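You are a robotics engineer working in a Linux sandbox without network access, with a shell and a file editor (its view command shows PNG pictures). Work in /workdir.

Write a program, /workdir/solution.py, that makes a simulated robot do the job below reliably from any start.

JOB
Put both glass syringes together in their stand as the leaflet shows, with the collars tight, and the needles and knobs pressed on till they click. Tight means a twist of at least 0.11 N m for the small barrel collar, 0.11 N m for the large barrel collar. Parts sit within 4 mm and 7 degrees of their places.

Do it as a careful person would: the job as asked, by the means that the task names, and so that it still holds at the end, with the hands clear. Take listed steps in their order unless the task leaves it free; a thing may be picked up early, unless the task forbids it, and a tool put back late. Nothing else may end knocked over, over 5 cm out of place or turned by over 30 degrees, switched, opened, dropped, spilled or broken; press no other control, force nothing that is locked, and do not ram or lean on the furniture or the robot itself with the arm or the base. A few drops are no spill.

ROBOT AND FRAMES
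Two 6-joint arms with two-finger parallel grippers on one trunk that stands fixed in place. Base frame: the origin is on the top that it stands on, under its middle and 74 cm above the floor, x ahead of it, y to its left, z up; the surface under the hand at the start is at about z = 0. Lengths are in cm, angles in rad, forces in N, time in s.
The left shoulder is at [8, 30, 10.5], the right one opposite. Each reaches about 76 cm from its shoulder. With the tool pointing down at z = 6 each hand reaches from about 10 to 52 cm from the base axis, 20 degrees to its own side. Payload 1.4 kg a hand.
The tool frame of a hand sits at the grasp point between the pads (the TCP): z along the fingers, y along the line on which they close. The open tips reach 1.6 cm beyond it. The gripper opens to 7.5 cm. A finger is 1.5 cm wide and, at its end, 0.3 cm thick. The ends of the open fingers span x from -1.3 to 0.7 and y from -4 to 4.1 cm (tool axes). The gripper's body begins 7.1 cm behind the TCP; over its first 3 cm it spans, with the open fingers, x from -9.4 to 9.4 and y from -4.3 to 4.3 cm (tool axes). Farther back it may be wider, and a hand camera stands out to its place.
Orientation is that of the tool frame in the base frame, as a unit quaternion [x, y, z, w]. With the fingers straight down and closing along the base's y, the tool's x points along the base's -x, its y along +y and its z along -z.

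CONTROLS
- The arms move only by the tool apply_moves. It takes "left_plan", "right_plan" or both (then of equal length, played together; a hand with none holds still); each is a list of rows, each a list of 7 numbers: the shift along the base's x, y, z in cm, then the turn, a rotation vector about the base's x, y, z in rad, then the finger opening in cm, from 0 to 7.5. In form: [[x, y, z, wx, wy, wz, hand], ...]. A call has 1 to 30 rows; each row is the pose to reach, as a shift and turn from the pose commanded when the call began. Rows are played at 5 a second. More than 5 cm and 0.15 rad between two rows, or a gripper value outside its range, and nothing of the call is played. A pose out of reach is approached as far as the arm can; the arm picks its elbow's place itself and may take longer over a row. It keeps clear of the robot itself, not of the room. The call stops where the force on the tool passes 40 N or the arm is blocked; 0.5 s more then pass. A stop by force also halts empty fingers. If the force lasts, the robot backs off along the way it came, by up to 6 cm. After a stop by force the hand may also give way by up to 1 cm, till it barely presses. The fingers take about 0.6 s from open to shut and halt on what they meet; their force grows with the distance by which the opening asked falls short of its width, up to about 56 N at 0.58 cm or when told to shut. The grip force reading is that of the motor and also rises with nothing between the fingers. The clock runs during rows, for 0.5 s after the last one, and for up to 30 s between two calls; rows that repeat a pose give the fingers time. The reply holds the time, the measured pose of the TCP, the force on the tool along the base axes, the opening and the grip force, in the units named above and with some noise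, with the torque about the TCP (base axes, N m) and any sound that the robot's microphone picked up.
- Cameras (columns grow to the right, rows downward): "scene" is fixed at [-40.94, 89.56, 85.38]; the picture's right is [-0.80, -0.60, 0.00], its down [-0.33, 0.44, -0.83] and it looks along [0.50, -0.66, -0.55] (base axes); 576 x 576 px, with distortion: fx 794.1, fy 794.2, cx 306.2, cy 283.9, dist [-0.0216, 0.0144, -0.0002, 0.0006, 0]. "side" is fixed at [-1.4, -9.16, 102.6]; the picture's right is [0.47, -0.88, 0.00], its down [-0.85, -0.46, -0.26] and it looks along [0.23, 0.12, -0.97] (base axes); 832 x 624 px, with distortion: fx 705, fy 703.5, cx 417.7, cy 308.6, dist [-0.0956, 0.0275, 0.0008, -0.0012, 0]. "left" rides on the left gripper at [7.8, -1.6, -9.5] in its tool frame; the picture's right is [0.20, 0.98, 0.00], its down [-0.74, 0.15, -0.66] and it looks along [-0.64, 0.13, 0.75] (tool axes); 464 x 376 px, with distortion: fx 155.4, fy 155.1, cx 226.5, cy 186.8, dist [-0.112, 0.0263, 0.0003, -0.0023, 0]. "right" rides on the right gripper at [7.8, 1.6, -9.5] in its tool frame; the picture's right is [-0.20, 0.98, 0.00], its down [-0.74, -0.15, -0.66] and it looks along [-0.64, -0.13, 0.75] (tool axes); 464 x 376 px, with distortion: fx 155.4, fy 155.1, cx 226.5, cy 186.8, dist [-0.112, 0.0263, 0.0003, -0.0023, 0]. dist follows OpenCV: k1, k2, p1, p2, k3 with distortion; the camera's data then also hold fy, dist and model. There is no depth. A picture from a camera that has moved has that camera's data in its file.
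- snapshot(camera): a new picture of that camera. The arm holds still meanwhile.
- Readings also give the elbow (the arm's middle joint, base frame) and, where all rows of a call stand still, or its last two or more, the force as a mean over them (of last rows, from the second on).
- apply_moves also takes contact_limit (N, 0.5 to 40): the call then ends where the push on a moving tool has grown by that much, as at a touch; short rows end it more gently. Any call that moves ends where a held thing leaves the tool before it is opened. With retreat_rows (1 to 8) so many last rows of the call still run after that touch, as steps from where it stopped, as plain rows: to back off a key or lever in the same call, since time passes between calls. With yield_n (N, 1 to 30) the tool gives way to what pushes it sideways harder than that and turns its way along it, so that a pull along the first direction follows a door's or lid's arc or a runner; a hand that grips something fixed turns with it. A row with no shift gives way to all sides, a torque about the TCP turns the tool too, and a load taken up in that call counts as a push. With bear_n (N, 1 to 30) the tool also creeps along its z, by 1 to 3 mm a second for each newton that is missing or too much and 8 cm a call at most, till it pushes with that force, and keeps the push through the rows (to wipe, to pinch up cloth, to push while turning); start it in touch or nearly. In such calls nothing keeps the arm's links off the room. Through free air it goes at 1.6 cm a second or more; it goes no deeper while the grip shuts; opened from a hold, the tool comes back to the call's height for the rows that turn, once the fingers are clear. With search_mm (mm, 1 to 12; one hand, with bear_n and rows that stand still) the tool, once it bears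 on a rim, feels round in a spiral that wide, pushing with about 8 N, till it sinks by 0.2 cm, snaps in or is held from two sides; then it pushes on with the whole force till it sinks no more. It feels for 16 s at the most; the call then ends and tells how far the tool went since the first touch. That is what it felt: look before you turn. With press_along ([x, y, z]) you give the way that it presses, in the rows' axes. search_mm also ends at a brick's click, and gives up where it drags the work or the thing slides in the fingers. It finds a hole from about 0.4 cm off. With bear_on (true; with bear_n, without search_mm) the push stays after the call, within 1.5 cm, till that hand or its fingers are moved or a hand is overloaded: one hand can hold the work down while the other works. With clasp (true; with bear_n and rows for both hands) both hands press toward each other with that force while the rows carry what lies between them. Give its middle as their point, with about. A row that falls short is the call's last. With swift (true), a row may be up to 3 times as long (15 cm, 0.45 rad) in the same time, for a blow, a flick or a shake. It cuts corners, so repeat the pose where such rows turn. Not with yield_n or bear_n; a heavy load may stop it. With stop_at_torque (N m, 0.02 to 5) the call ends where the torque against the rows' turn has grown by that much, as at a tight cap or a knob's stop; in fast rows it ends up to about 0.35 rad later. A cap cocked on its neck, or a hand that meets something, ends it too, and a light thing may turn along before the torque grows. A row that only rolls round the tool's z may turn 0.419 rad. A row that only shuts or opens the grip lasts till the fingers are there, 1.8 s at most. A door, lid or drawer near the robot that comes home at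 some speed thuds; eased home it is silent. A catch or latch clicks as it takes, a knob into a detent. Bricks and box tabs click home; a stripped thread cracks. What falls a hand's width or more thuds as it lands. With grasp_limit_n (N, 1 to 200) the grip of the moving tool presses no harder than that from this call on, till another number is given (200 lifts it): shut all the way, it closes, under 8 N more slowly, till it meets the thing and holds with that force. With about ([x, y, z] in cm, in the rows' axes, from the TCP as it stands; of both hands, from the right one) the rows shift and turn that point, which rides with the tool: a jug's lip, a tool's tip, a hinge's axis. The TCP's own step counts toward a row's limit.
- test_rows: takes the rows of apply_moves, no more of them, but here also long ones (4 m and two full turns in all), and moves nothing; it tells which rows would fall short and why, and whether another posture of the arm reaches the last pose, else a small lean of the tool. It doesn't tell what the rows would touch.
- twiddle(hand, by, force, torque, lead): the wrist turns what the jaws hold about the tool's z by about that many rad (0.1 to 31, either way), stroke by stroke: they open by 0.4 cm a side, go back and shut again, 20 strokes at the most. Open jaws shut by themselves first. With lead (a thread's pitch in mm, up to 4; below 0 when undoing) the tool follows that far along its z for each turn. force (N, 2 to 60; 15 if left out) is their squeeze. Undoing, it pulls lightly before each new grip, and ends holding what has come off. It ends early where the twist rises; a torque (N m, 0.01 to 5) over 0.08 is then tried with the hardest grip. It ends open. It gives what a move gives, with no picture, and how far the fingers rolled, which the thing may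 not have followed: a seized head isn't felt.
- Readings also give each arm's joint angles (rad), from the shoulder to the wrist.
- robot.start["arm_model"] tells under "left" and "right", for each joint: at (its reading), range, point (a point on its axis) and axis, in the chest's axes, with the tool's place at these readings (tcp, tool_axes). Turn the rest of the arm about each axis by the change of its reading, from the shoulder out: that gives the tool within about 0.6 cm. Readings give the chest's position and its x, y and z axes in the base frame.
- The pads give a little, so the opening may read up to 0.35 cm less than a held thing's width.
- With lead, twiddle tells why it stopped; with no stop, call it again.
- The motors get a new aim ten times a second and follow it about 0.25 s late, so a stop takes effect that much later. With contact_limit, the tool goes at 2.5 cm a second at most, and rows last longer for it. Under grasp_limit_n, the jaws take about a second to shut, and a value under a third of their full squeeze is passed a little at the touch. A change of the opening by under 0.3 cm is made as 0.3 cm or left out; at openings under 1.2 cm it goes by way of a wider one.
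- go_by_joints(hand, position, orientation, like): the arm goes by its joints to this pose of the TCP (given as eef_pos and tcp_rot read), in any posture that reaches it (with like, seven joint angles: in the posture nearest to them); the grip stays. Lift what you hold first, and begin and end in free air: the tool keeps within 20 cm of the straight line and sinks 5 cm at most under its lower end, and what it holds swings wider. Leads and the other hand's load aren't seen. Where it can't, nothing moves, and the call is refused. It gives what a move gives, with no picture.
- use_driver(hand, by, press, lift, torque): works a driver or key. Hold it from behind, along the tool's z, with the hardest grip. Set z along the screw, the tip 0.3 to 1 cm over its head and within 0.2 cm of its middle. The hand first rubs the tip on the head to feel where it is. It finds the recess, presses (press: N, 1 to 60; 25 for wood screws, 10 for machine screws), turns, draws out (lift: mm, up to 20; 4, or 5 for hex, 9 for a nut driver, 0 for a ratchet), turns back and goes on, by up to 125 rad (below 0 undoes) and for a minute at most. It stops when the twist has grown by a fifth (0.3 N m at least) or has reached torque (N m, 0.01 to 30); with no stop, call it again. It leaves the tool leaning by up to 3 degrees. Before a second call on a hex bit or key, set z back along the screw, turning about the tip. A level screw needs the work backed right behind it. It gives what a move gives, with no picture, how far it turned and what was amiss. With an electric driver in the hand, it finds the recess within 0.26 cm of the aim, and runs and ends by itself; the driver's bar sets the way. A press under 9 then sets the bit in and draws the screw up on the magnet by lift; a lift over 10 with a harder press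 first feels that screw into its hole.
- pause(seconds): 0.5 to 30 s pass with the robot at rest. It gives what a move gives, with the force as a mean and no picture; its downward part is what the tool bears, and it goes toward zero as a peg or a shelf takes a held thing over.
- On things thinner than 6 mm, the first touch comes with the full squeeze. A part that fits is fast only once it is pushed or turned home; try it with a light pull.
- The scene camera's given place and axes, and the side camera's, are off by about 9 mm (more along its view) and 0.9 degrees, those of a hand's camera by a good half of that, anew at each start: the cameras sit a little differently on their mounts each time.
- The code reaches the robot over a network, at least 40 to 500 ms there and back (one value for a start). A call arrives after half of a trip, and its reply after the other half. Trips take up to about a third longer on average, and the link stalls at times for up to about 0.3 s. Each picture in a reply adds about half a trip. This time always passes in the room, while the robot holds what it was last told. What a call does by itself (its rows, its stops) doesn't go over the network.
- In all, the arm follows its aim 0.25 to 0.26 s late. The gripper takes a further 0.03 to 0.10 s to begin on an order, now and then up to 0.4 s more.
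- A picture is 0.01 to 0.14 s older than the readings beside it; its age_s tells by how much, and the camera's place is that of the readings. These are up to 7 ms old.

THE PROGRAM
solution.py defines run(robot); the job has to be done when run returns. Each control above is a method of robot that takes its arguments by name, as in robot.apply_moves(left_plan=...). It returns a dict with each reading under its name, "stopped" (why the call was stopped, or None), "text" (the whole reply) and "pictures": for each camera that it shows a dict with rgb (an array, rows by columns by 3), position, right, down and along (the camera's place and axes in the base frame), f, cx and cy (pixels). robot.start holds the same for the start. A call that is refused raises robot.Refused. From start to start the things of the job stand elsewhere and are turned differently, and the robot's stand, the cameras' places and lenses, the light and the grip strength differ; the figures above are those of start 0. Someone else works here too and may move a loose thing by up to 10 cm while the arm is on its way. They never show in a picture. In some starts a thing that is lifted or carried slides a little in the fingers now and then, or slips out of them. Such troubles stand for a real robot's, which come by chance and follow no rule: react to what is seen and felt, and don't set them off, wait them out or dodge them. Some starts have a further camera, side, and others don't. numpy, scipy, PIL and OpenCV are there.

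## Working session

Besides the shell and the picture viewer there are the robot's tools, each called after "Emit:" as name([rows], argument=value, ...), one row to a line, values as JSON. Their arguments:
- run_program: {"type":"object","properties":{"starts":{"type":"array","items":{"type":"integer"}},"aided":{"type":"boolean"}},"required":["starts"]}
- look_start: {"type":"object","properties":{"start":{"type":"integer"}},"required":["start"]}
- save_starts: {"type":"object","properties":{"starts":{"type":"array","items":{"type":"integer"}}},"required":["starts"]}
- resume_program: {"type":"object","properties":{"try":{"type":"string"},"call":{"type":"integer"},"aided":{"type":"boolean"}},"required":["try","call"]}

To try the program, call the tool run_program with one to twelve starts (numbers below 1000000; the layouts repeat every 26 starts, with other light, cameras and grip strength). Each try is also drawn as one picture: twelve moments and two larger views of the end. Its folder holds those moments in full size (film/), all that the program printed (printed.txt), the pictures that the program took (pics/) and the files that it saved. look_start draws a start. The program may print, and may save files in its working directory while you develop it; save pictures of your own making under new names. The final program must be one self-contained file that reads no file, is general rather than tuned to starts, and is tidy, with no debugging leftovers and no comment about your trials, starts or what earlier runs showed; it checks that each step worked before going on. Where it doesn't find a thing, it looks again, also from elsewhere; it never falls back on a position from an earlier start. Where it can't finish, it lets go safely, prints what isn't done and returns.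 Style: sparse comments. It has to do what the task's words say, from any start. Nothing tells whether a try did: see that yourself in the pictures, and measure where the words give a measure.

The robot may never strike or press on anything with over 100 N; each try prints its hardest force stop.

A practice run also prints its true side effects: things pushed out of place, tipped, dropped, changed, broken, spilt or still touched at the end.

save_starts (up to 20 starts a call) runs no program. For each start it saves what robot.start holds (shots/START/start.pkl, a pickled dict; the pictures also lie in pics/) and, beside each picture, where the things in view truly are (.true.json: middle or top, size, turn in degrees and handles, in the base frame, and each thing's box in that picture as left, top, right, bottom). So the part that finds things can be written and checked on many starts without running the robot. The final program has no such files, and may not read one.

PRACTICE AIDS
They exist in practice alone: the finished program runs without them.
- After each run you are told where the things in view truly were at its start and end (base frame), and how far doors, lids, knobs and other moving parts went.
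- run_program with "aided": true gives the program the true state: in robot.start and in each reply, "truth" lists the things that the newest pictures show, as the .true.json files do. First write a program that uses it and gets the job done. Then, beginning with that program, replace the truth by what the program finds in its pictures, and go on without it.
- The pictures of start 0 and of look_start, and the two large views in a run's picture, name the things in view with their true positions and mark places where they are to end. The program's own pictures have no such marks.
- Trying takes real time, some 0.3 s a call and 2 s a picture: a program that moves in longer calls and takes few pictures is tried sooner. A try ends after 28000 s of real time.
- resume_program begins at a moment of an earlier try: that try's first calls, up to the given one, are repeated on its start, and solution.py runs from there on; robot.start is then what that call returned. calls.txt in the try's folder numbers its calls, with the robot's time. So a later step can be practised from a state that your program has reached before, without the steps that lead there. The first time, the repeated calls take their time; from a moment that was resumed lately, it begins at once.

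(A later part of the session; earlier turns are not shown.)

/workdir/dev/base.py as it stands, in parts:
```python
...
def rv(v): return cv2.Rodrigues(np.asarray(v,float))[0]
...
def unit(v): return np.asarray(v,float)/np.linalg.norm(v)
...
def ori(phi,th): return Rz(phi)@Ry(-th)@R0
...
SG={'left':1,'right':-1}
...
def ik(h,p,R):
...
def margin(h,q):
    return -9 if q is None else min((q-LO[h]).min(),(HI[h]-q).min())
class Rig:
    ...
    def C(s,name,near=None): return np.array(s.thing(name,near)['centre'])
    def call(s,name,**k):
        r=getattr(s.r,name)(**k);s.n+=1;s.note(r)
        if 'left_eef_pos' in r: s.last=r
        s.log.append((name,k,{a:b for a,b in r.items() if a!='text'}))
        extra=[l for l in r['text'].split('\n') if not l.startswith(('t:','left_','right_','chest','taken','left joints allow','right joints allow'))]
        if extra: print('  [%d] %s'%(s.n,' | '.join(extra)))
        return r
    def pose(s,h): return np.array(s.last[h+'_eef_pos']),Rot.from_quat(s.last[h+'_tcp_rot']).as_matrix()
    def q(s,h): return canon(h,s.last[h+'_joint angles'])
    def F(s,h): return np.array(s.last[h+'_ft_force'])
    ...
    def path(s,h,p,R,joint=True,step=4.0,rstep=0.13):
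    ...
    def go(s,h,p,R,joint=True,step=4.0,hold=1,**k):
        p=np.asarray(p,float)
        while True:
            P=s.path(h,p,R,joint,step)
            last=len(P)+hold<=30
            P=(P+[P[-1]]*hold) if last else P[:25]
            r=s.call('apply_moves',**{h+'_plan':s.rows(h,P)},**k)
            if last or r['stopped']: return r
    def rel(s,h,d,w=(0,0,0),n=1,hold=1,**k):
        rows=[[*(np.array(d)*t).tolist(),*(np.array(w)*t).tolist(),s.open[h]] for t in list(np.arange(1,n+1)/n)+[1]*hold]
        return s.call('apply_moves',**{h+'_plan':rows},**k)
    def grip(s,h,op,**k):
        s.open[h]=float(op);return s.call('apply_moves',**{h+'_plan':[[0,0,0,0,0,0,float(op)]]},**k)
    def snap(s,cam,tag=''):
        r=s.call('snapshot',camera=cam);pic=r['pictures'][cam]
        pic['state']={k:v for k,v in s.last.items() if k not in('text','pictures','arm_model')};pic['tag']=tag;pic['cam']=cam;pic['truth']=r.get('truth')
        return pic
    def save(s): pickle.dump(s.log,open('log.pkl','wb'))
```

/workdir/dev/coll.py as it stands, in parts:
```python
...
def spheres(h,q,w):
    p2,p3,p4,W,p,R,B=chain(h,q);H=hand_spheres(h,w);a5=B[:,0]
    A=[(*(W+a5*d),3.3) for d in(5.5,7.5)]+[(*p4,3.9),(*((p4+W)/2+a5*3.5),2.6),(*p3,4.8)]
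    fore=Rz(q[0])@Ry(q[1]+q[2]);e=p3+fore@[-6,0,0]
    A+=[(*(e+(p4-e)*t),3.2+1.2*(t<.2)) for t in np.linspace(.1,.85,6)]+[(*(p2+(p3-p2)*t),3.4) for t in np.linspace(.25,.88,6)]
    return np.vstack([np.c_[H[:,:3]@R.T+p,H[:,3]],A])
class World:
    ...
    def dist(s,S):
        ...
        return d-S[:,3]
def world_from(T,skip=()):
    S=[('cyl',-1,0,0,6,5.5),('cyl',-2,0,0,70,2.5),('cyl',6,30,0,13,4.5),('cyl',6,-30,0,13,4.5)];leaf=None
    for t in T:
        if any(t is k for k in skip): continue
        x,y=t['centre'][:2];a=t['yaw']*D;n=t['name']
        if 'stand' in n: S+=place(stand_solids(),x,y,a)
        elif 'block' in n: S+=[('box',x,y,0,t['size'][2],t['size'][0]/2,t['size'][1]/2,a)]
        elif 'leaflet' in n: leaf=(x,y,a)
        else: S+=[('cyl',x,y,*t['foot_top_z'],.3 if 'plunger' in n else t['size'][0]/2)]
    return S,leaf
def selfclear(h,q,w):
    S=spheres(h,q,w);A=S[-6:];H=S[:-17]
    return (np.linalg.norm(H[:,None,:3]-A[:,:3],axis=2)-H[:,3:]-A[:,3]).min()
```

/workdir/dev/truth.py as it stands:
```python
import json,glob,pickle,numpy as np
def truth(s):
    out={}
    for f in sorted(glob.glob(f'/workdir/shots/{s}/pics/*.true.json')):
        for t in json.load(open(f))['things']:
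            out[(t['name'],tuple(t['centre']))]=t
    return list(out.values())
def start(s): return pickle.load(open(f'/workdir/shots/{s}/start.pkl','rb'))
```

View /workdir/v/a.png

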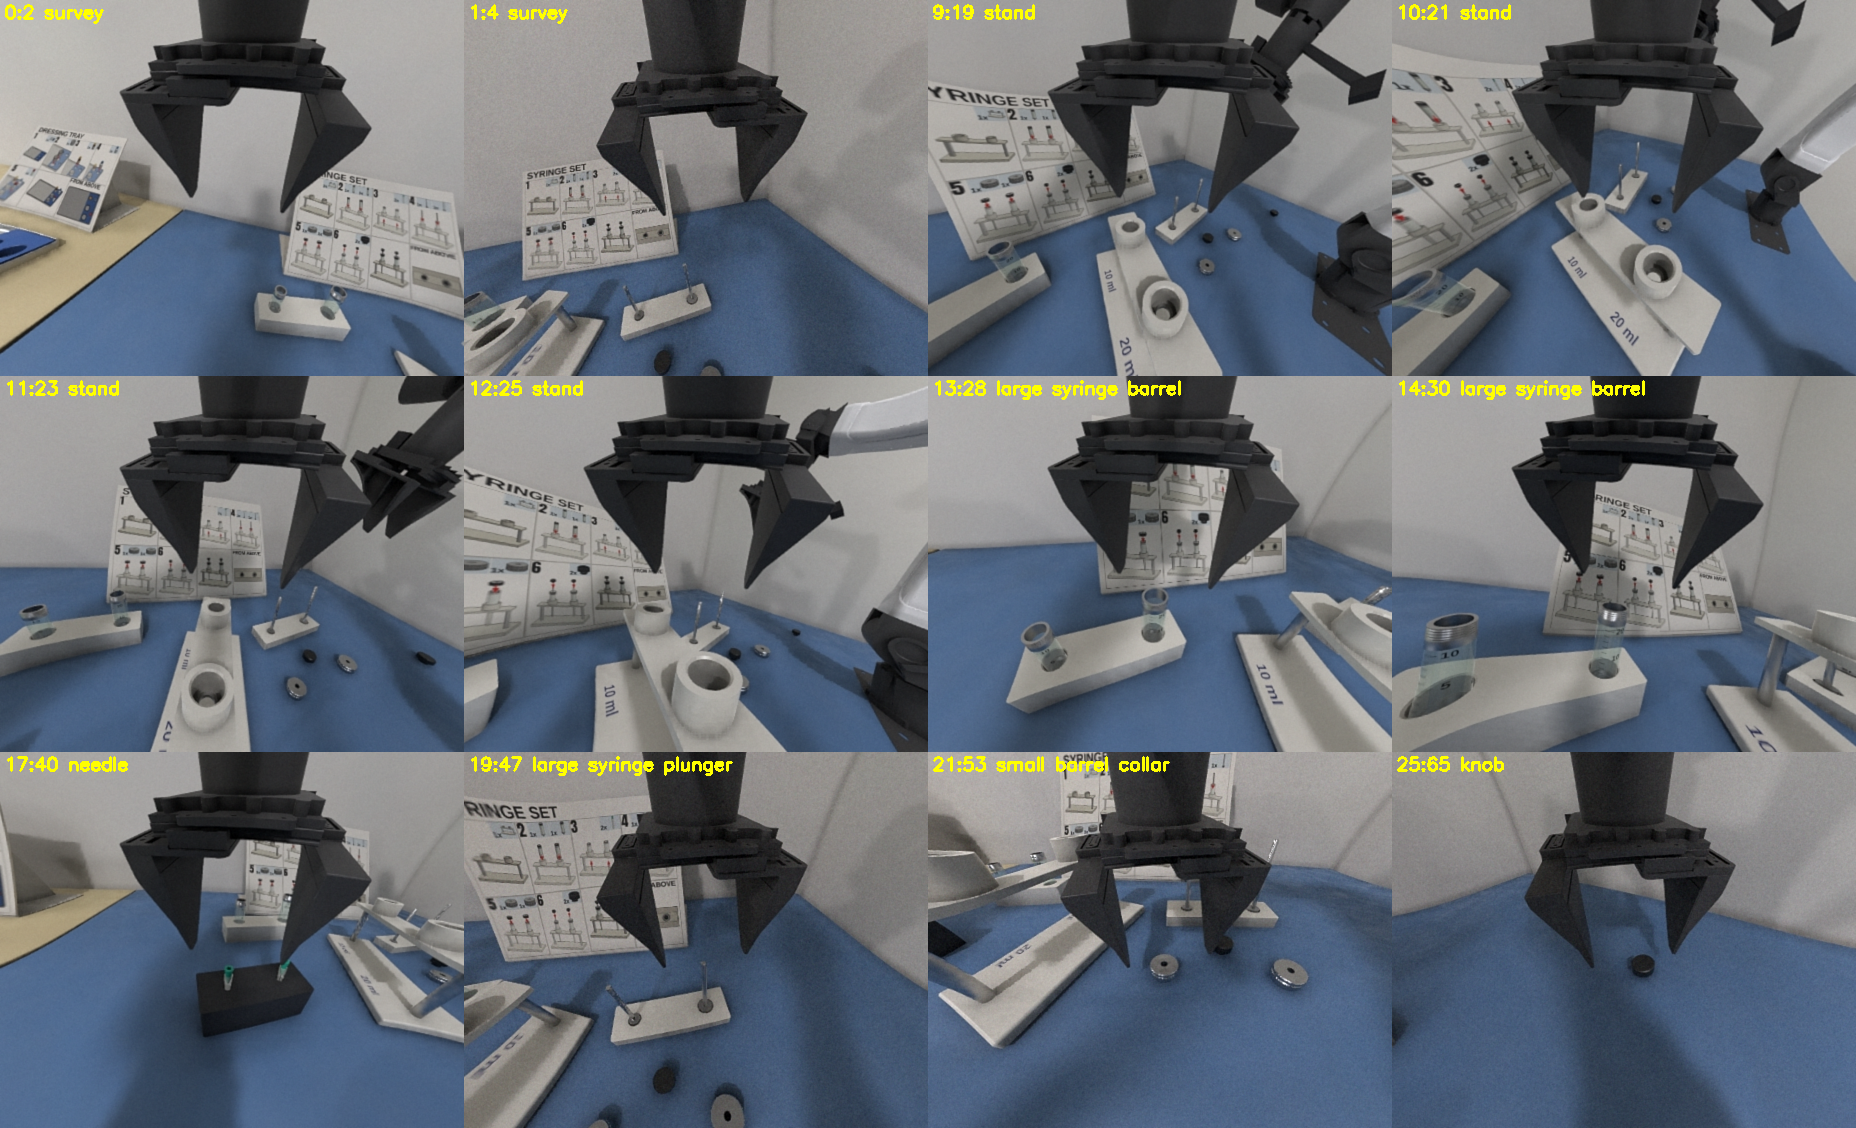

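```bash
cd /workdir; cat > dev/mock.py <<'E'
import sys;sys.path.insert(0,'/workdir/dev')
from base import *
from truth import truth,start
class Mock:
    class Refused(Exception): pass
    def __init__(s,n):
        s.start=dict(start(n));s.start['truth']=s.T=truth(n);s.st={k:v for k,v in s.start.items() if k!='pictures'};s.st['stopped']=None;s.st['text']='';s.n=0;s.rows=0
    def apply_moves(s,**k):
        s.n+=1
        for h in SG:
            P=k.get(h+'_plan')
            if not P: continue
            assert len(P)<=30;s.rows+=len(P)
            P=np.array(P);d=np.diff(np.vstack([np.zeros(7),P]),axis=0);assert np.linalg.norm(d[:,:3],axis=1).max()<5
            p=np.array(s.st[h+'_eef_pos'])+P[-1,:3];R=rv(P[-1,3:6])@Rot.from_quat(s.st[h+'_tcp_rot']).as_matrix();q=ik(h,p,R)
            if margin(h,q)<0: print('MOCK out of reach',h,p,q)
            if q is None: continue
            s.st[h+'_eef_pos']=p.tolist();s.st[h+'_tcp_rot']=Rot.from_matrix(R).as_quat().tolist();g=SG[h]
            s.st[h+'_joint angles']=[-g*q[0],q[1],0,q[2],q[3],g*q[4]+math.pi/2,g*q[5]];s.st[h+'_opening']=P[-1,6]
        return dict(s.st)
    def pause(s,**k): return dict(s.st)
    def snapshot(s,camera): return dict(text='',truth=s.T,pictures={camera:dict(s.start['pictures'].get(camera,s.start['pictures']['scene']))})
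if __name__=='__main__':
    import os,importlib.util
    sp=importlib.util.spec_from_file_location('sol',sys.argv[1]);m=importlib.util.module_from_spec(sp);sp.loader.exec_module(m);os.chdir('/tmp')
    for n in sys.argv[2:]:
        r=Mock(int(n));t=time.time();m.run(r);print('start',n,'calls',r.n,'rows',r.rows,'%.1fs'%(time.time()-t))
E
python3 - <<'E'
import re
s=open('/workdir/dev/coll.py').read()
s=s.replace("def world_from(T,skip=()):\n    S=[('cyl',-1,0,0,6,5.5),('cyl',-2,0,0,70,2.5),('cyl',6,30,0,13,4.5),('cyl',6,-30,0,13,4.5)];leaf=None","def world_from(T,skip=()):\n    S=[('cyl',-1,0,0,6,5.5),('cyl',-2,0,0,70,2.5)];leaf=None")
s=s.replace("    return (np.linalg.norm(H[:,None,:3]-A[:,:3],axis=2)-H[:,3:]-A[:,3]).min()","    A=np.vstack([A,[(6,30*k,z,4.5) for k in(-1,1) for z in(3,9)]])\n    return (np.linalg.norm(H[:,None,:3]-A[:,:3],axis=2)-H[:,3:]-A[:,3]).min()")
open('/workdir/dev/coll.py','w').write(s)
s=open('/workdir/dev/base.py').read()
s=s.replace("        s.tr={}\n","        s.tr={};s.t0=time.time()\n").replace("        r=getattr(s.r,name)(**k);","        assert time.time()-s.t0<1500\n        r=getattr(s.r,name)(**k);")
s+='''def guard(sec):
    import signal,threading,os
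    def boom(*a): raise TimeoutError('guard')
    try: signal.signal(signal.SIGALRM,boom);signal.alarm(sec)
    except ValueError: print('no alarm')
    t=threading.Timer(sec+30,lambda:os._exit(3));t.daemon=True;t.start()
'''
open('/workdir/dev/base.py','w').write(s)
E
cat > solution.py <<'E'
import sys; sys.path.insert(0,'/workdir/dev')
from coll import *
def az(h,p): return math.atan2(p[1]-30*SG[h],p[0]-6)
def run(robot):
    guard(1200)
    g=Rig(robot);rng=np.random.default_rng(1)
    T=g.truth;S,leaf=world_from(T);W=World(S,leaf);C=g.C('stand')
    def park(h): g.go(h,[24,46*SG[h],24],ori(SG[h]*30*D,30*D))
    try:
        for h in SG: g.go(h,[32,30*SG[h],24],ori(0,30*D));park(h)
        for h in SG:
            n=0
            for op in(7.5,4,2,0): g.grip(h,op);g.snap(h,'grip')
            g.go(h,[28,20*SG[h],26],ori(-SG[h]*20*D,30*D))
            for k in range(20000):
                if n>=36: break
                p=np.r_[rng.uniform(15,48),SG[h]*rng.uniform(-12,32),rng.uniform(5,28)]
                phi=math.atan2(C[1]-p[1],C[0]-p[0]) if np.linalg.norm(C[:2]-p[:2])>8 else az(h,p)
                R=ori(phi+rng.uniform(-30,30)*D,rng.uniform(0,65)*D);q=ik(h,p,R)
                if margin(h,q)<.1: continue
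                c=p+R@[7.8,0,-9.5];d=unit(C-c)@R@np.array([-.64,0,.75])
                if d<.8 or np.linalg.norm(C-c)>32 or (C-c)@R@[-.76,0,-.65]>0: continue
                q0=g.q(h)
                if any(W.dist(spheres(h,q0+(q-q0)*t,0)).min()<(2.5 if t>.15 else 1) or selfclear(h,q0+(q-q0)*t,0)<1.5 for t in np.linspace(1,.05,20)): continue
                g.go(h,p,R,hold=3);g.snap(h,'cal');n+=1
                print(h,n,g.pose(h)[0]-p,g.q(h)-q)
                if n%6==0:
                    for d in([.1,0,0],[.1,0,0],[.1,0,0],[.1,0,0],[-.1,0,0],[-.1,0,0],[-.1,0,0],[-.1,0,0],[0,.2,0],[0,.2,0],[0,-.2,0],[0,-.2,0],[0,0,.2],[0,0,.2],[0,0,-.2],[0,0,-.2])[:16 if n%18==0 else 0]:
                        a=g.pose(h)[0];g.rel(h,d);print('   step',d,g.pose(h)[0]-a,g.F(h));g.snap(h,'step')
            print(h,'tried',k)
            p,R=g.pose(h);g.go(h,[p[0],p[1],max(p[2],24)],ori(az(h,p),40*D));park(h)
    finally: g.save()
E
timeout 100 python3 dev/mock.py solution.py 4 13 25 | grep -v "^left [0-9]\|^right [0-9]\|step"
```

```text
  [1] 
  [2] 
  [3] 
  [4] 
  [5] 
  [6] 
  [7] 
  [8] 
  [9] 
  [10] 
  [11] 
  [12] 
  [13] 
  [14] 
  [15] 
  [16] 
  [17] 
  [18] 
  [19] 
  [20] 
  [21] 
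  [22] 
  [23] 
  [24] 
  [25] 
  [26] 
  [27] 
  [28] 
  [29] 
  [30] 
  [31] 
  [32] 
  [33] 
  [34] 
  [35] 
  [36] 
  [37] 
  [38] 
  [39] 
  [40] 
  [41] 
  [42] 
  [43] 
  [44] 
  [45] 
  [46] 
  [47] 
  [48] 
  [49] 
  [50] 
  [51] 
  [52] 
  [53] 
  [54] 
  [55] 
  [56] 
  [57] 
  [58] 
  [59] 
  [60] 
  [61] 
  [62] 
  [63] 
  [64] 
  [65] 
  [66] 
  [67] 
  [68] 
  [69] 
  [70] 
  [71] 
  [72] 
  [73] 
  [74] 
  [75] 
  [76] 
  [77] 
  [78] 
  [79] 
  [80] 
  [81] 
  [82] 
  [83] 
  [84] 
  [85] 
  [86] 
  [87] 
  [88] 
  [89] 
  [90] 
  [91] 
  [92] 
  [93] 
  [94] 
  [95] 
  [96] 
  [97] 
  [98] 
  [99] 
  [100] 
  [101] 
  [102] 
  [103] 
  [104] 
  [105] 
  [106] 
  [107] 
  [108] 
  [109] 
  [110] 
  [111] 
  [112] 
  [113] 
  [114] 
  [115] 
  [116] 
  [117] 
  [118] 
  [119] 
  [120] 
  [121] 
  [122] 
  [123] 
  [124] 
  [125] 
  [126] 
  [127] 
  [128] 
  [129] 
  [130] 
  [131] 
  [132] 
  [133] 
  [134] 
  [135] 
  [136] 
  [137] 
  [138] 
  [139] 
  [140] 
  [141] 
  [142] 
  [143] 
  [144] 
  [145] 
  [146] 
  [147] 
  [148] 
  [149] 
left tried 671
  [150] 
  [151] 
  [152] 
  [153] 
  [154] 
  [155] 
  [156] 
  [157] 
  [158] 
  [159] 
  [160] 
  [161] 
  [162] 
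  [163] 
  [164] 
  [165] 
  [166] 
  [167] 
  [168] 
  [169] 
  [170] 
  [171] 
  [172] 
  [173] 
  [174] 
  [175] 
  [176] 
  [177] 
  [178] 
  [179] 
  [180] 
  [181] 
  [182] 
  [183] 
  [184] 
  [185] 
  [186] 
  [187] 
  [188] 
  [189] 
  [190] 
  [191] 
  [192] 
  [193] 
  [194] 
  [195] 
  [196] 
  [197] 
  [198] 
  [199] 
  [200] 
  [201] 
  [202] 
  [203] 
  [204] 
  [205] 
  [206] 
  [207] 
  [208] 
  [209] 
  [210] 
  [211] 
  [212] 
  [213] 
  [214] 
  [215] 
  [216] 
  [217] 
  [218] 
  [219] 
  [220] 
  [221] 
  [222] 
  [223] 
  [224] 
  [225] 
  [226] 
  [227] 
  [228] 
  [229] 
  [230] 
  [231] 
  [232] 
  [233] 
  [234] 
  [235] 
  [236] 
  [237] 
  [238] 
  [239] 
  [240] 
  [241] 
  [242] 
  [243] 
  [244] 
  [245] 
  [246] 
  [247] 
  [248] 
  [249] 
  [250] 
  [251] 
  [252] 
  [253] 
  [254] 
  [255] 
  [256] 
  [257] 
  [258] 
  [259] 
  [260] 
  [261] 
  [262] 
  [263] 
  [264] 
  [265] 
  [266] 
  [267] 
  [268] 
  [269] 
  [270] 
  [271] 
  [272] 
  [273] 
  [274] 
  [275] 
  [276] 
  [277] 
  [278] 
  [279] 
  [280] 
  [281] 
  [282] 
  [283] 
  [284] 
  [285] 
  [286] 
  [287] 
  [288] 
  [289] 
  [290] 
  [291] 
  [292] 
  [293] 
  [294] 
  [295] 
  [296] 
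right tried 679
  [297] 
  [298] 
start 4 calls 154 rows 915 1.2s
  [1] 
  [2] 
  [3] 
  [4] 
  [5] 
  [6] 
  [7] 
  [8] 
  [9] 
  [10] 
  [11] 
  [12] 
  [13] 
  [14] 
  [15] 
  [16] 
  [17] 
  [18] 
  [19] 
  [20] 
  [21] 
  [22] 
  [23] 
  [24] 
  [25] 
  [26] 
  [27] 
  [28] 
  [29] 
  [30] 
  [31] 
  [32] 
  [33] 
  [34] 
  [35] 
  [36] 
  [37] 
  [38] 
  [39] 
  [40] 
  [41] 
  [42] 
  [43] 
  [44] 
  [45] 
  [46] 
  [47] 
  [48] 
  [49] 
  [50] 
  [51] 
  [52] 
  [53] 
  [54] 
  [55] 
  [56] 
  [57] 
  [58] 
  [59] 
  [60] 
  [61] 
  [62] 
  [63] 
  [64] 
  [65] 
  [66] 
  [67] 
  [68] 
  [69] 
  [70] 
  [71] 
  [72] 
  [73] 
  [74] 
  [75] 
  [76] 
  [77] 
  [78] 
  [79] 
  [80] 
  [81] 
  [82] 
  [83] 
  [84] 
  [85] 
  [86] 
  [87] 
  [88] 
  [89] 
  [90] 
  [91] 
  [92] 
  [93] 
  [94] 
  [95] 
  [96] 
  [97] 
  [98] 
  [99] 
  [100] 
  [101] 
  [102] 
  [103] 
  [104] 
  [105] 
  [106] 
  [107] 
  [108] 
  [109] 
  [110] 
  [111] 
  [112] 
  [113] 
  [114] 
  [115] 
  [116] 
  [117] 
  [118] 
  [119] 
  [120] 
  [121] 
  [122] 
  [123] 
  [124] 
  [125] 
  [126] 
  [127] 
  [128] 
  [129] 
  [130] 
  [131] 
  [132] 
  [133] 
  [134] 
  [135] 
  [136] 
  [137] 
  [138] 
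  [139] 
  [140] 
  [141] 
  [142] 
  [143] 
  [144] 
  [145] 
  [146] 
  [147] 
  [148] 
  [149] 
left tried 498
  [150] 
  [151] 
  [152] 
  [153] 
  [154] 
  [155] 
  [156] 
  [157] 
  [158] 
  [159] 
  [160] 
  [161] 
  [162] 
  [163] 
  [164] 
  [165] 
  [166] 
  [167] 
  [168] 
  [169] 
  [170] 
  [171] 
  [172] 
  [173] 
  [174] 
  [175] 
  [176] 
  [177] 
  [178] 
  [179] 
  [180] 
  [181] 
  [182] 
  [183] 
  [184] 
  [185] 
  [186] 
  [187] 
  [188] 
  [189] 
  [190] 
  [191] 
  [192] 
  [193] 
  [194] 
  [195] 
  [196] 
  [197] 
  [198] 
  [199] 
  [200] 
  [201] 
  [202] 
  [203] 
  [204] 
  [205] 
  [206] 
  [207] 
  [208] 
  [209] 
  [210] 
  [211] 
  [212] 
  [213] 
  [214] 
  [215] 
  [216] 
  [217] 
  [218] 
  [219] 
  [220] 
  [221] 
  [222] 
  [223] 
  [224] 
  [225] 
  [226] 
  [227] 
  [228] 
  [229] 
  [230] 
  [231] 
  [232] 
  [233] 
  [234] 
  [235] 
  [236] 
  [237] 
  [238] 
  [239] 
  [240] 
  [241] 
  [242] 
  [243] 
  [244] 
  [245] 
  [246] 
  [247] 
  [248] 
  [249] 
  [250] 
  [251] 
  [252] 
  [253] 
  [254] 
  [255] 
  [256] 
  [257] 
  [258] 
  [259] 
  [260] 
  [261] 
  [262] 
  [263] 
  [264] 
  [265] 
  [266] 
  [267] 
  [268] 
  [269] 
  [270] 
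  [271] 
  [272] 
  [273] 
  [274] 
  [275] 
  [276] 
  [277] 
  [278] 
  [279] 
  [280] 
  [281] 
  [282] 
  [283] 
  [284] 
  [285] 
  [286] 
  [287] 
  [288] 
  [289] 
  [290] 
  [291] 
  [292] 
  [293] 
  [294] 
  [295] 
  [296] 
right tried 563
  [297] 
  [298] 
start 13 calls 154 rows 962 1.2s
  [1] 
  [2] 
  [3] 
  [4] 
  [5] 
  [6] 
  [7] 
  [8] 
  [9] 
  [10] 
  [11] 
  [12] 
  [13] 
  [14] 
  [15] 
  [16] 
  [17] 
  [18] 
  [19] 
  [20] 
  [21] 
  [22] 
  [23] 
  [24] 
  [25] 
  [26] 
  [27] 
  [28] 
  [29] 
  [30] 
  [31] 
  [32] 
  [33] 
  [34] 
  [35] 
  [36] 
  [37] 
  [38] 
  [39] 
  [40] 
  [41] 
  [42] 
  [43] 
  [44] 
  [45] 
  [46] 
  [47] 
  [48] 
  [49] 
  [50] 
  [51] 
  [52] 
  [53] 
  [54] 
  [55] 
  [56] 
  [57] 
  [58] 
  [59] 
  [60] 
  [61] 
  [62] 
  [63] 
  [64] 
  [65] 
  [66] 
  [67] 
  [68] 
  [69] 
  [70] 
  [71] 
  [72] 
  [73] 
  [74] 
  [75] 
  [76] 
  [77] 
  [78] 
  [79] 
  [80] 
  [81] 
  [82] 
  [83] 
  [84] 
  [85] 
  [86] 
  [87] 
  [88] 
  [89] 
  [90] 
  [91] 
  [92] 
  [93] 
  [94] 
  [95] 
  [96] 
  [97] 
  [98] 
  [99] 
  [100] 
  [101] 
  [102] 
  [103] 
  [104] 
  [105] 
  [106] 
  [107] 
  [108] 
  [109] 
  [110] 
  [111] 
  [112] 
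  [113] 
  [114] 
  [115] 
  [116] 
  [117] 
  [118] 
  [119] 
  [120] 
  [121] 
  [122] 
  [123] 
  [124] 
  [125] 
  [126] 
  [127] 
  [128] 
  [129] 
  [130] 
  [131] 
  [132] 
  [133] 
  [134] 
  [135] 
  [136] 
  [137] 
  [138] 
  [139] 
  [140] 
  [141] 
  [142] 
  [143] 
  [144] 
  [145] 
  [146] 
  [147] 
  [148] 
  [149] 
left tried 475
  [150] 
  [151] 
  [152] 
  [153] 
  [154] 
  [155] 
  [156] 
  [157] 
  [158] 
  [159] 
  [160] 
  [161] 
  [162] 
  [163] 
  [164] 
  [165] 
  [166] 
  [167] 
  [168] 
  [169] 
  [170] 
  [171] 
  [172] 
  [173] 
  [174] 
  [175] 
  [176] 
  [177] 
  [178] 
  [179] 
  [180] 
  [181] 
  [182] 
  [183] 
  [184] 
  [185] 
  [186] 
  [187] 
  [188] 
  [189] 
  [190] 
  [191] 
  [192] 
  [193] 
  [194] 
  [195] 
  [196] 
  [197] 
  [198] 
  [199] 
  [200] 
  [201] 
  [202] 
  [203] 
  [204] 
  [205] 
  [206] 
  [207] 
  [208] 
  [209] 
  [210] 
  [211] 
  [212] 
  [213] 
  [214] 
  [215] 
  [216] 
  [217] 
  [218] 
  [219] 
  [220] 
  [221] 
  [222] 
  [223] 
  [224] 
  [225] 
  [226] 
  [227] 
  [228] 
  [229] 
  [230] 
  [231] 
  [232] 
  [233] 
  [234] 
  [235] 
  [236] 
  [237] 
  [238] 
  [239] 
  [240] 
  [241] 
  [242] 
  [243] 
  [244] 
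  [245] 
  [246] 
  [247] 
  [248] 
  [249] 
  [250] 
  [251] 
  [252] 
  [253] 
  [254] 
  [255] 
  [256] 
  [257] 
  [258] 
  [259] 
  [260] 
  [261] 
  [262] 
  [263] 
  [264] 
  [265] 
  [266] 
  [267] 
  [268] 
  [269] 
  [270] 
  [271] 
  [272] 
  [273] 
  [274] 
  [275] 
  [276] 
  [277] 
  [278] 
  [279] 
  [280] 
  [281] 
  [282] 
  [283] 
  [284] 
  [285] 
  [286] 
  [287] 
  [288] 
  [289] 
  [290] 
  [291] 
  [292] 
  [293] 
  [294] 
  [295] 
  [296] 
right tried 562
  [297] 
  [298] 
start 25 calls 154 rows 927 1.2s
```

```bash
cd /workdir; sed -i "s/extra=\[l for l in r\['text'\].split('\\\\n') if not l.startswith/extra=[l for l in r['text'].split('\\\\n') if l and not l.startswith/" dev/base.py; grep -n "extra=" dev/base.py; sed -i "s/'left joints allow','right joints allow'/'left joints allow','right joints allow','head pan'/" dev/base.py
```

```text
60:        extra=[l for l in r['text'].split('\n') if l and not l.startswith(('t:','left_','right_','chest','taken','left joints allow','right joints allow'))]
```

Emit:
run_program(starts=[4,13,25], aided=true)

```text
start 4: the program ran to its end; ended at 302 s after 298 calls; force stops 0; side effects: none; picture: runs/008_start4/film.png
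truly, at the start (base frame, cm): syringe stand middle [28.5, -1.9, 5.9], turned 164.0 degrees; small syringe barrel middle [40.6, 21.0, 4.1], turned -82.0 degrees; small syringe plunger middle [37.0, -16.5, 5.2], turned -84.0 degrees; large syringe barrel middle [42.0, 11.0, 4.7], turned -82.0 degrees; large syringe plunger middle [38.1, -26.4, 5.8], turned -84.0 degrees; capped syringe needle middle [23.0, 24.3, 3.8], turned -80.0 degrees; small barrel collar middle [26.0, -14.6, 0.7], turned -74.0 degrees; thumb knob middle [22.1, -46.8, 0.8], turned -51.0 degrees; capped syringe needle middle [24.0, 18.4, 3.8], turned -80.0 degrees; large barrel collar middle [26.5, -27.2, 0.7], turned -63.0 degrees; thumb knob middle [30.0, -20.8, 0.8], turned 32.0 degrees; plunger block middle [37.6, -21.4, 0.8], turned -84.0 degrees; barrel block middle [41.3, 16.0, 1.7], turned -82.0 degrees; needle block middle [23.5, 21.3, 2.2], turned -80.0 degrees; leaflet middle [61.9, -3.4, 13.3], turned -90.0 degrees
truly, at the end (base frame, cm): syringe stand middle [28.5, -1.9, 5.9], turned 164.0 degrees; small syringe barrel middle [40.6, 21.0, 4.1], turned -82.0 degrees; small syringe plunger middle [37.0, -16.5, 5.2], turned -84.0 degrees; large syringe barrel middle [42.0, 11.0, 4.7], turned -82.0 degrees; large syringe plunger middle [38.1, -26.4, 5.8], turned -84.0 degrees; capped syringe needle middle [23.0, 24.3, 3.8], turned -80.0 degrees; small barrel collar middle [26.0, -14.6, 0.7], turned -74.0 degrees; thumb knob middle [22.1, -46.8, 0.8], turned -51.0 degrees; capped syringe needle middle [24.0, 18.4, 3.8], turned -80.0 degrees; large barrel collar middle [26.5, -27.2, 0.7], turned -63.0 degrees; thumb knob middle [30.0, -20.8, 0.8], turned 32.0 degrees; needle block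 middle [23.5, 21.3, 2.2], turned -80.0 degrees; plunger block middle [37.6, -21.4, 0.8], turned -84.0 degrees; barrel block middle [41.3, 16.0, 1.7], turned -82.0 degrees
0.4]
   step [0, 0, 0.2] [-0.08 -0.05  0.15] [-0.1  0.2 -0.1]
   step [0, 0, 0.2] [ 0.   -0.04  0.24] [0.3 0.3 0.2]
   step [0, 0, -0.2] [ 0.    0.   -0.09] [0.9 0.2 0.3]
   step [0, 0, -0.2] [-0.02  0.01 -0.17] [-0.2  1.1  0.4]
right 19 [ 0.092  0.043 -0.026] [-0.     0.004 -0.    -0.003 -0.001  0.004]
right 20 [-0.083  0.064 -0.059] [ 0.003 -0.006  0.007 -0.007 -0.003 -0.011]
right 21 [-0.033 -0.119  0.187] [-0.006  0.003 -0.011  0.011  0.011  0.009]
right 22 [-0.054 -0.062 -0.047] [ 0.001 -0.002  0.003  0.002 -0.003  0.   ]
right 23 [ 0.05   0.01  -0.226] [-0.003 -0.006  0.017 -0.015  0.003  0.003]
right 24 [-0.009 -0.063  0.345] [ 0.002 -0.006 -0.005  0.007 -0.009 -0.   ]
right 25 [ 0.241 -0.069 -0.307] [-0.008  0.016 -0.007  0.006 -0.001 -0.002]
right 26 [-0.196  0.14   0.077] [ 0.021 -0.001 -0.001  0.001 -0.018  0.003]
right 27 [-0.073 -0.018  0.098] [ 0.002 -0.01   0.009 -0.009 -0.001 -0.009]
right 28 [ 0.114  0.245 -0.057] [ 0.007  0.015 -0.012  0.004 -0.007 -0.   ]
right 29 [ 0.1   -0.096  0.149] [-0.003 -0.005 -0.002  0.002 -0.005  0.001]
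right 30 [ 0.063 -0.04   0.223] [-0.008 -0.001 -0.006  0.009  0.016  0.01 ]
right 31 [-0.189 -0.108 -0.519] [ 0.004 -0.005  0.019 -0.005  0.003 -0.008]
right 32 [0.12  0.092 0.044] [-0.003  0.001 -0.    -0.007  0.001  0.007]
right 33 [-0.08   0.027  0.022] [ 0.009 -0.006  0.006 -0.005 -0.012 -0.012]
right 34 [ 0.043 -0.108  0.201] [-0.007  0.016 -0.021  0.022  0.007  0.015]
right 35 [-0.111  0.049 -0.099] [ 0.008 -0.011  0.015 -0.012 -0.006 -0.003]
right 36 [0.147 0.083 0.107] [-0.008  0.013 -0.012  0.008  0.002 -0.011]
   step [0.1, 0, 0] [ 0.1   0.01 -0.09] [0.6 0.6 1.4]
   step [0.1, 0, 0] [0. 0. 0.] [-0.6  0.4  0.2]
   step [0.1, 0, 0] [0.04 0.01 0.01] [-0.1 -0.3  1.2]
   step [0.1, 0, 0] [ 0.21 -0.06  0.03] [-0.7  0.6 -0.5]
   step [-0.1, 0, 0] [-0.13  0.   -0.03] [-0.4 -1.   0.8]
   step [-0.1, 0, 0] [-0.03  0.03  0.01] [0.8 0.5 0.6]
   step [-0.1, 0, 0] [-0.16  0.07 -0.04] [ 0.1  1.2 -0.3]
   step [-0.1, 0, 0] [0. 0. 0.] [ 1.2  0.2 -0.4]
   step [0, 0.2, 0] [-0.09  0.13  0.01] [ 0.5 -0.4 -0.8]
   step [0, 0.2, 0] [-0.09  0.11 -0.11] [ 0.5 -0.7 -1.2]
   step [0, -0.2, 0] [ 0.02 -0.09  0.05] [ 0.7 -0.7 -1.4]
   step [0, -0.2, 0] [ 0.01 -0.06  0.08] [-0.1  0.7  0.5]
   step [0, 0, 0.2] [-0.02 -0.09  0.08] [-0.8  0.4 -0.6]
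   step [0, 0, 0.2] [ 0.03 -0.02  0.18] [-1.1  0.2 -0.2]
   step [0, 0, -0.2] [ 0.   -0.03 -0.04] [-0.6 -0.2  0.3]
   step [0, 0, -0.2] [-0.02 -0.01 -0.15] [-0.4  0.5  0.9]
right tried 567

start 13: the program ran to its end; ended at 283 s after 298 calls; force stops 0; side effects: none; picture: runs/008_start13/film.png
truly, at the start (base frame, cm): syringe stand middle [28.9, -0.7, 5.9], turned 8.0 degrees; small syringe barrel middle [43.5, 25.8, 4.1], turned -101.0 degrees; small syringe plunger middle [46.5, -12.1, 5.2], turned -92.0 degrees; large syringe barrel middle [41.6, 16.0, 4.7], turned -101.0 degrees; large syringe plunger middle [46.2, -22.1, 5.8], turned -92.0 degrees; capped syringe needle middle [20.4, 17.6, 3.8], turned -99.0 degrees; small barrel collar middle [33.3, -11.5, 0.7], turned -95.0 degrees; thumb knob middle [15.4, -44.6, 0.8], turned -115.0 degrees; capped syringe needle middle [19.4, 11.7, 3.8], turned -99.0 degrees; large barrel collar middle [36.8, -18.5, 0.7], turned -77.0 degrees; thumb knob middle [42.4, -36.8, 0.8], turned 112.0 degrees; barrel block middle [42.6, 20.9, 1.7], turned -101.0 degrees; plunger block middle [46.3, -17.1, 0.8], turned -92.0 degrees; needle block middle [19.9, 14.7, 2.2], turned -99.0 degrees; leaflet middle [63.0, -8.9, 13.3], turned -90.0 degrees
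truly, at the end (base frame, cm): syringe stand middle [28.9, -0.7, 5.9], turned 8.0 degrees; small syringe barrel middle [43.5, 25.8, 4.1], turned -101.0 degrees; small syringe plunger middle [46.5, -12.1, 5.2], turned -92.0 degrees; large syringe barrel middle [41.6, 16.0, 4.7], turned -101.0 degrees; large syringe plunger middle [46.2, -22.1, 5.8], turned -92.0 degrees; capped syringe needle middle [20.4, 17.6, 3.8], turned -99.0 degrees; small barrel collar middle [33.3, -11.5, 0.7], turned -95.0 degrees; thumb knob middle [15.4, -44.6, 0.8], turned -115.0 degrees; capped syringe needle middle [19.4, 11.7, 3.8], turned -99.0 degrees; large barrel collar middle [36.8, -18.5, 0.7], turned -77.0 degrees; thumb knob middle [42.4, -36.8, 0.8], turned 112.0 degrees; needle block middle [19.9, 14.7, 2.2], turned -99.0 degrees; barrel block middle [42.6, 20.9, 1.7], turned -101.0 degrees; plunger block middle [46.3, -17.1, 0.8], turned -92.0 degrees; capped suture tube middle [7.0, 80.1, 3.9], turned -90.0 degrees
07]
right 22 [ 0.047 -0.094 -0.121] [-0.008  0.004 -0.002  0.002  0.006  0.001]
right 23 [ 0.027 -0.029  0.028] [ 0.004  0.004 -0.008  0.008 -0.007  0.007]
  [239] right hand out of reach, approached as far as the arm can: row 3 (row 3: the arm would meet the robot's body; short by 0.9 cm and 0.017 rad)
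right 24 [0.571 0.755 0.74 ] [ 0.001  0.041 -0.027 -0.029  0.006 -0.001]
  [241] right hand out of reach, approached as far as the arm can: row 1 (row 1: the arm would meet the robot's body; short by 4.0 cm and 0.052 rad)
right 25 [ -1.526   1.911 -11.434] [ 0.086 -0.054  0.455 -0.37   0.045  0.039]
  [243] right hand out of reach, approached as far as the arm can: row 1 (row 1: the arm would meet the robot's body; short by 1.1 cm and 0.122 rad)
right 26 [-10.138   5.711   2.234] [ 0.749 -1.013  0.607 -0.65  -0.765 -1.708]
right 27 [-0.162 -0.205  0.001] [-0.008 -0.01   0.006  0.005  0.003  0.008]
right 28 [-0.018 -0.032 -0.091] [ 0.002  0.006 -0.005  0.007 -0.01  -0.014]
right 29 [0.429 0.172 0.162] [ 0.004  0.011 -0.015 -0.    -0.006  0.012]
right 30 [-0.353  0.113 -0.274] [ 0.005 -0.011  0.018 -0.01   0.006 -0.009]
right 31 [-0.033 -0.116  0.151] [-0.002 -0.008  0.     0.002  0.001  0.005]
right 32 [-0.183 -0.059  0.007] [ 0.001 -0.006  0.005  0.001  0.004  0.002]
right 33 [ 0.186 -0.022  0.003] [-0.009  0.008 -0.009  0.004  0.005 -0.003]
right 34 [-0.04  -0.04  -0.056] [ 0.002 -0.009  0.012 -0.013 -0.003  0.013]
right 35 [0.071 0.037 0.035] [ 0.006  0.002 -0.005  0.003 -0.016 -0.015]
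right 36 [0.103 0.093 0.023] [ 0.005  0.011 -0.015  0.009 -0.005  0.006]
   step [0.1, 0, 0] [ 0.02 -0.02 -0.01] [1.2 1.2 0.5]
   step [0.1, 0, 0] [-0.02  0.    0.02] [-0.5  0.3 -0.4]
   step [0.1, 0, 0] [ 0.07 -0.04  0.04] [-1.8  0.3 -1.3]
   step [0.1, 0, 0] [ 0.04  0.   -0.05] [-1.   0.5 -0.9]
   step [-0.1, 0, 0] [-0.03  0.    0.01] [-0.4  0.2  0. ]
   step [-0.1, 0, 0] [-0.01  0.04 -0.03] [0.5 0.1 1.2]
   step [-0.1, 0, 0] [-0.01  0.    0.02] [ 0.7 -0.6 -0.5]
   step [-0.1, 0, 0] [-0.14 -0.03  0.04] [0.1 1.3 0.7]
   step [0, 0.2, 0] [-0.01  0.11  0.  ] [0.8 0.2 1.2]
   step [0, 0.2, 0] [-0.08  0.25  0.03] [1.2 1.2 0.3]
   step [0, -0.2, 0] [ 0.04 -0.06 -0.02] [-0.3  0.   0. ]
   step [0, -0.2, 0] [ 0.05 -0.14 -0.01] [0.5 0.3 0.8]
   step [0, 0, 0.2] [-0.1  -0.04  0.08] [-0.3  0.1  0.1]
   step [0, 0, 0.2] [-0.04 -0.09  0.22] [-0.6  0.4 -0.6]
   step [0, 0, -0.2] [ 0.02  0.02 -0.05] [1.  0.9 0.2]
   step [0, 0, -0.2] [ 0.01 -0.05 -0.3 ] [-0.1  0.8  0.8]
right tried 558

start 25: the program ran to its end; ended at 299 s after 298 calls; force stops 0; side effects: none; picture: runs/008_start25/film.png
truly, at the start (base frame, cm): syringe stand middle [33.3, 4.8, 5.9], turned -176.0 degrees; small syringe barrel middle [44.8, 35.5, 4.1], turned -84.0 degrees; small syringe plunger middle [34.6, -17.3, 5.2], turned -95.0 degrees; large syringe barrel middle [45.7, 25.5, 4.7], turned -84.0 degrees; large syringe plunger middle [33.7, -27.2, 5.8], turned -95.0 degrees; capped syringe needle middle [25.1, 26.7, 3.8], turned -94.0 degrees; small barrel collar middle [16.9, -0.5, 0.7], turned -123.0 degrees; thumb knob middle [38.6, -6.9, 0.8], turned 135.0 degrees; capped syringe needle middle [24.7, 20.7, 3.8], turned -94.0 degrees; large barrel collar middle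 [15.7, -10.7, 0.7], turned -66.0 degrees; thumb knob middle [44.4, -9.0, 0.8], turned -22.0 degrees; barrel block middle [45.3, 30.5, 1.7], turned -84.0 degrees; plunger block middle [34.1, -22.2, 0.8], turned -95.0 degrees; needle block middle [24.9, 23.7, 2.2], turned -94.0 degrees; leaflet middle [60.8, 4.5, 13.3], turned -89.0 degrees
truly, at the end (base frame, cm): syringe stand middle [33.3, 4.8, 5.9], turned -176.0 degrees; small syringe barrel middle [44.8, 35.5, 4.1], turned -84.0 degrees; small syringe plunger middle [34.6, -17.3, 5.2], turned -95.0 degrees; large syringe barrel middle [45.7, 25.5, 4.7], turned -84.0 degrees; large syringe plunger middle [33.7, -27.2, 5.8], turned -95.0 degrees; capped syringe needle middle [25.1, 26.7, 3.8], turned -94.0 degrees; small barrel collar middle [16.9, -0.5, 0.7], turned -123.0 degrees; thumb knob middle [38.6, -6.9, 0.8], turned 135.0 degrees; capped syringe needle middle [24.7, 20.7, 3.8], turned -94.0 degrees; large barrel collar middle [15.7, -10.7, 0.7], turned -66.0 degrees; thumb knob middle [44.4, -9.0, 0.8], turned -22.0 degrees; needle block middle [24.9, 23.7, 2.2], turned -94.0 degrees; plunger block middle [34.1, -22.2, 0.8], turned -95.0 degrees; barrel block middle [45.3, 30.5, 1.7], turned -84.0 degrees
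0. ]
   step [0, 0, 0.2] [-0.07 -0.16  0.09] [0.4 0.2 0.4]
   step [0, 0, 0.2] [-0.06 -0.07  0.07] [-0.6 -0.3 -0.9]
   step [0, 0, -0.2] [0.02 0.01 0.  ] [ 0.2  0.4 -0.3]
   step [0, 0, -0.2] [ 0.05  0.07 -0.01] [0.  0.9 1.1]
right 19 [ 0.089 -0.268 -0.237] [-0.006 -0.014  0.026 -0.019  0.002  0.01 ]
right 20 [0.035 0.263 0.209] [ 0.009  0.012 -0.015  0.006 -0.017 -0.011]
right 21 [-0.146 -0.02  -0.211] [ 0.004 -0.003  0.007 -0.001 -0.011  0.009]
right 22 [ 0.083 -0.098 -0.259] [-0.009 -0.002  0.015 -0.01   0.01   0.006]
right 23 [-0.069  0.151  0.219] [ 0.009  0.002 -0.007  0.006 -0.011 -0.005]
right 24 [ 0.191 -0.184  0.141] [-0.008 -0.014  0.012 -0.012  0.005  0.011]
right 25 [-0.188  0.137  0.013] [ 0.003  0.007 -0.011  0.015  0.004 -0.016]
right 26 [ 0.077 -0.049 -0.052] [ 0.005 -0.006  0.01  -0.012 -0.015 -0.003]
right 27 [-0.029 -0.065  0.059] [ 0.001 -0.002 -0.     0.002 -0.005  0.   ]
right 28 [ 0.061  0.113 -0.102] [-0.004  0.007 -0.003 -0.002  0.012  0.001]
right 29 [ 0.077 -0.06   0.068] [-0.001 -0.008  0.007 -0.009 -0.007 -0.007]
right 30 [-0.273  0.228  0.133] [ 0.004 -0.003 -0.003  0.003  0.011  0.006]
right 31 [ 0.192 -0.112 -0.211] [-0.004  0.01  -0.004  0.002 -0.006  0.002]
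right 32 [-0.012 -0.16   0.01 ] [-0.001 -0.009  0.008 -0.004  0.003  0.007]
right 33 [-0.043  0.073  0.026] [ 0.01  -0.005  0.001 -0.005 -0.014 -0.012]
right 34 [ 0.065 -0.069  0.056] [-0.004 -0.013  0.02  -0.018  0.005  0.008]
right 35 [0.162 0.153 0.194] [ 0.003  0.017 -0.016  0.007 -0.013 -0.015]
right 36 [-0.183 -0.229 -0.363] [ 0.001 -0.017  0.034 -0.02  -0.001  0.007]
   step [0.1, 0, 0] [ 0.17  0.05 -0.01] [-1.6 -0.7 -0.8]
   step [0.1, 0, 0] [0. 0. 0.] [-0.9 -1.2 -0.7]
   step [0.1, 0, 0] [0.09 0.1  0.1 ] [ 0.  -0.6 -0.7]
   step [0.1, 0, 0] [ 0.09 -0.02 -0.01] [-1.3  0.1  0.2]
   step [-0.1, 0, 0] [-0.02  0.01  0.  ] [ 0.3 -0.6  0.4]
   step [-0.1, 0, 0] [-0.03  0.02  0.01] [-0.3 -0.1  0.4]
   step [-0.1, 0, 0] [-0.08 -0.04 -0.08] [0.4 0.7 0.5]
   step [-0.1, 0, 0] [-0.02  0.02  0.  ] [0.4 0.5 0.4]
   step [0, 0.2, 0] [-0.1   0.07  0.04] [-0.1  0.5  0.3]
   step [0, 0.2, 0] [-0.09  0.17  0.05] [-0.7  0.6 -0.8]
   step [0, -0.2, 0] [ 0.03 -0.03  0.  ] [-0.3  0.6  0.2]
   step [0, -0.2, 0] [ 0.02 -0.1  -0.06] [ 1.  -0.1  1. ]
   step [0, 0, 0.2] [-0.09 -0.11  0.08] [-0.5  0.  -1. ]
   step [0, 0, 0.2] [0.   0.02 0.26] [ 0.1 -0.5  0. ]
   step [0, 0, -0.2] [ 0.02  0.   -0.08] [0.3 1.1 1. ]
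   step [0, 0, -0.2] [-0.08 -0.01 -0.3 ] [ 0.1  1.4 -0.1]
right tried 562
```

```bash
cd /workdir; ls runs; ls -la runs/008_start4; cat dev/fit2.py; grep -A17 "^left 18" runs/008_start4/printed.txt
```

```text
003_start5
004_start4
005_start4
006_start4
007_start13
007_start25
007_start4
008_start13
008_start25
008_start4
total 75588
drwxr-xr-x  4 agent agent     4096 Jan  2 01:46 .
drwxr-xr-x 12 agent agent     4096 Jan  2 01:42 ..
-rw-r--r--  1 agent agent     6513 Jan  1  1970 calls.txt
drwxr-xr-x  2 agent agent     4096 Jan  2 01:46 film
-rw-r--r--  1 agent agent   954256 Jan  1  1970 film.png
-rw-r--r--  1 agent agent 76394557 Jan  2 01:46 log.pkl
drwxr-xr-x  2 agent agent    12288 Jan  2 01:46 pics
-rw-r--r--  1 agent agent     9328 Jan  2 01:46 printed.txt
-rw-r--r--  1 agent agent     1869 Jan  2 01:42 solution.py
from fit1 import *
T=truth(4);names=['bx','by','bz','tx','ty','t0','t1','px','pr','sx','r1','r2','h1','h2']
objs=[t for t in T if 'stand' in t['name'] or 'block' in t['name']]
def build(v):
    g=dict(zip(names,v));T2=[]
    for i,t in enumerate(objs):
        d=v[len(names)+3*i:][:3];T2.append(dict(t,centre=[t['centre'][0]+d[0],t['centre'][1]+d[1]],yaw=t['yaw']+d[2]))
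    return scene(g,T2)
v0=np.r_[[G[n] for n in names],np.zeros(3*len(objs))];v=v0.copy()
sd=np.r_[[.02,.02],np.full(len(names)-2,.3),np.tile([.04,.04,.3],len(objs))]
cams=pickle.load(open('v/cams.pkl','rb'));c0s=[Cam(p) for p in pics(5)+pics(6) if p['tag']=='stand']
for i,(c,c0) in enumerate(zip(cams,c0s)):
    d=np.r_[-.55,-1.5,.2,np.array([-1.5,1.85,.1])*D] if i>3 else np.r_[-.8,-1.2,-.1,np.array([-1.8,.2,1])*D]
    o=moved(c0,d);c.p=o.p;c.R=o.R
for it,(R,sig) in enumerate([(10,4),(10,3),(8,2.5),(6,2),(6,1.5),(5,1.5),(4,1.2),(4,1),(3,1),(3,.8),(3,.7),(3,.7),(3,.7)]):
    S=build(v);nv=len(v);N=nv+6*len(cams);data=[]
    Sd=[build(v+e*1e-3) for e in np.eye(nv)]
    for i,c in enumerate(cams):
        P,uv,n,ok=samples(c,S);pos,st=peaks(c,uv,n,R);J=np.zeros((len(P),N))
        J[:,nv+6*i:nv+6*i+6]=np.array([((moved(c,e*1e-3).proj(P)-uv)*n).sum(1)*1e3 for e in np.eye(6)]).T
        J[:,:nv]=np.array([((c.proj(outline(s,c.p,ref=S)[0][ok])-uv)*n).sum(1)*1e3 for s in Sd]).T
        data.append((J,pos,st))
    J,pos,st=[np.vstack(x) for x in zip(*data)];d=np.zeros(N)
    pr=np.r_[1/sd**2,np.tile([1,1,1,100,100,100],len(cams))]*sig**2*4
    for k in range(5):
        y,w=assign(pos,st,J@d,sig);b=J.T@(w*y);b[:nv]+=pr[:nv]*(v0-v);d=np.linalg.solve(J.T@(J*w[:,None])+np.diag(pr),b)
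    v=v+d[:nv];cams=[moved(c,d[nv+6*i:nv+6*i+6]) for i,c in enumerate(cams)]
    print(it,w.mean().round(2),dict(zip(names,v.round(2).tolist())))
print(v[len(names):])
for c,c0 in zip(cams,c0s): print(c.p-c0.p,logR(c.R@c0.R.T)/D)
S=build(v);ims=[draw(c,samples(c,S)[0])[::-1,::-1] for c in cams]
mont([ims[i][400:,100:1300] for i in(1,3,5,11)],'v/a.png',2,.8)
left 18 [-0.089 -0.202 -0.161] [-0.002  0.014 -0.008  0.005 -0.002  0.007]
   step [0.1, 0, 0] [ 0.12  0.04 -0.02] [ 0.1 -0.2  0.7]
   step [0.1, 0, 0] [0.07 0.01 0.02] [-0.8 -0.9 -0.4]
   step [0.1, 0, 0] [0.11 0.08 0.01] [ 0.1 -0.1  0.6]
   step [0.1, 0, 0] [0.18 0.   0.04] [-0.6 -0.8  0.5]
   step [-0.1, 0, 0] [-0.08 -0.04  0.02] [-0.2 -0.6 -1.2]
   step [-0.1, 0, 0] [-0.07 -0.01  0.02] [-0.4  0.5 -0.9]
   step [-0.1, 0, 0] [-0.07 -0.02 -0.02] [ 0.   0.7 -0.5]
   step [-0.1, 0, 0] [-0.18  0.01  0.01] [0.2 0.2 1.1]
   step [0, 0.2, 0] [0.05 0.02 0.06] [-0.3 -0.8  1.4]
   step [0, 0.2, 0] [-0.03  0.23  0.03] [ 0.3 -1.3  0.4]
   step [0, -0.2, 0] [-0.02 -0.01 -0.01] [ 0.1 -0.3 -0.1]
   step [0, -0.2, 0] [ 0.   -0.05 -0.09] [ 0.1  0.5 -1.1]
   step [0, 0, 0.2] [-0.02 -0.01  0.22] [-0.5  0.9 -0.3]
   step [0, 0, 0.2] [ 0.01 -0.06  0.18] [-0.5  1.8 -1. ]
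   step [0, 0, -0.2] [ 0.   -0.01 -0.02] [-0.1 -0.2  0.3]
   step [0, 0, -0.2] [-0.01 -0.01 -0.17] [-0.8 -0.5  0.4]
left 19 [-0.011  0.191 -0.131] [ 0.003 -0.013  0.021 -0.013 -0.001 -0.002]
```

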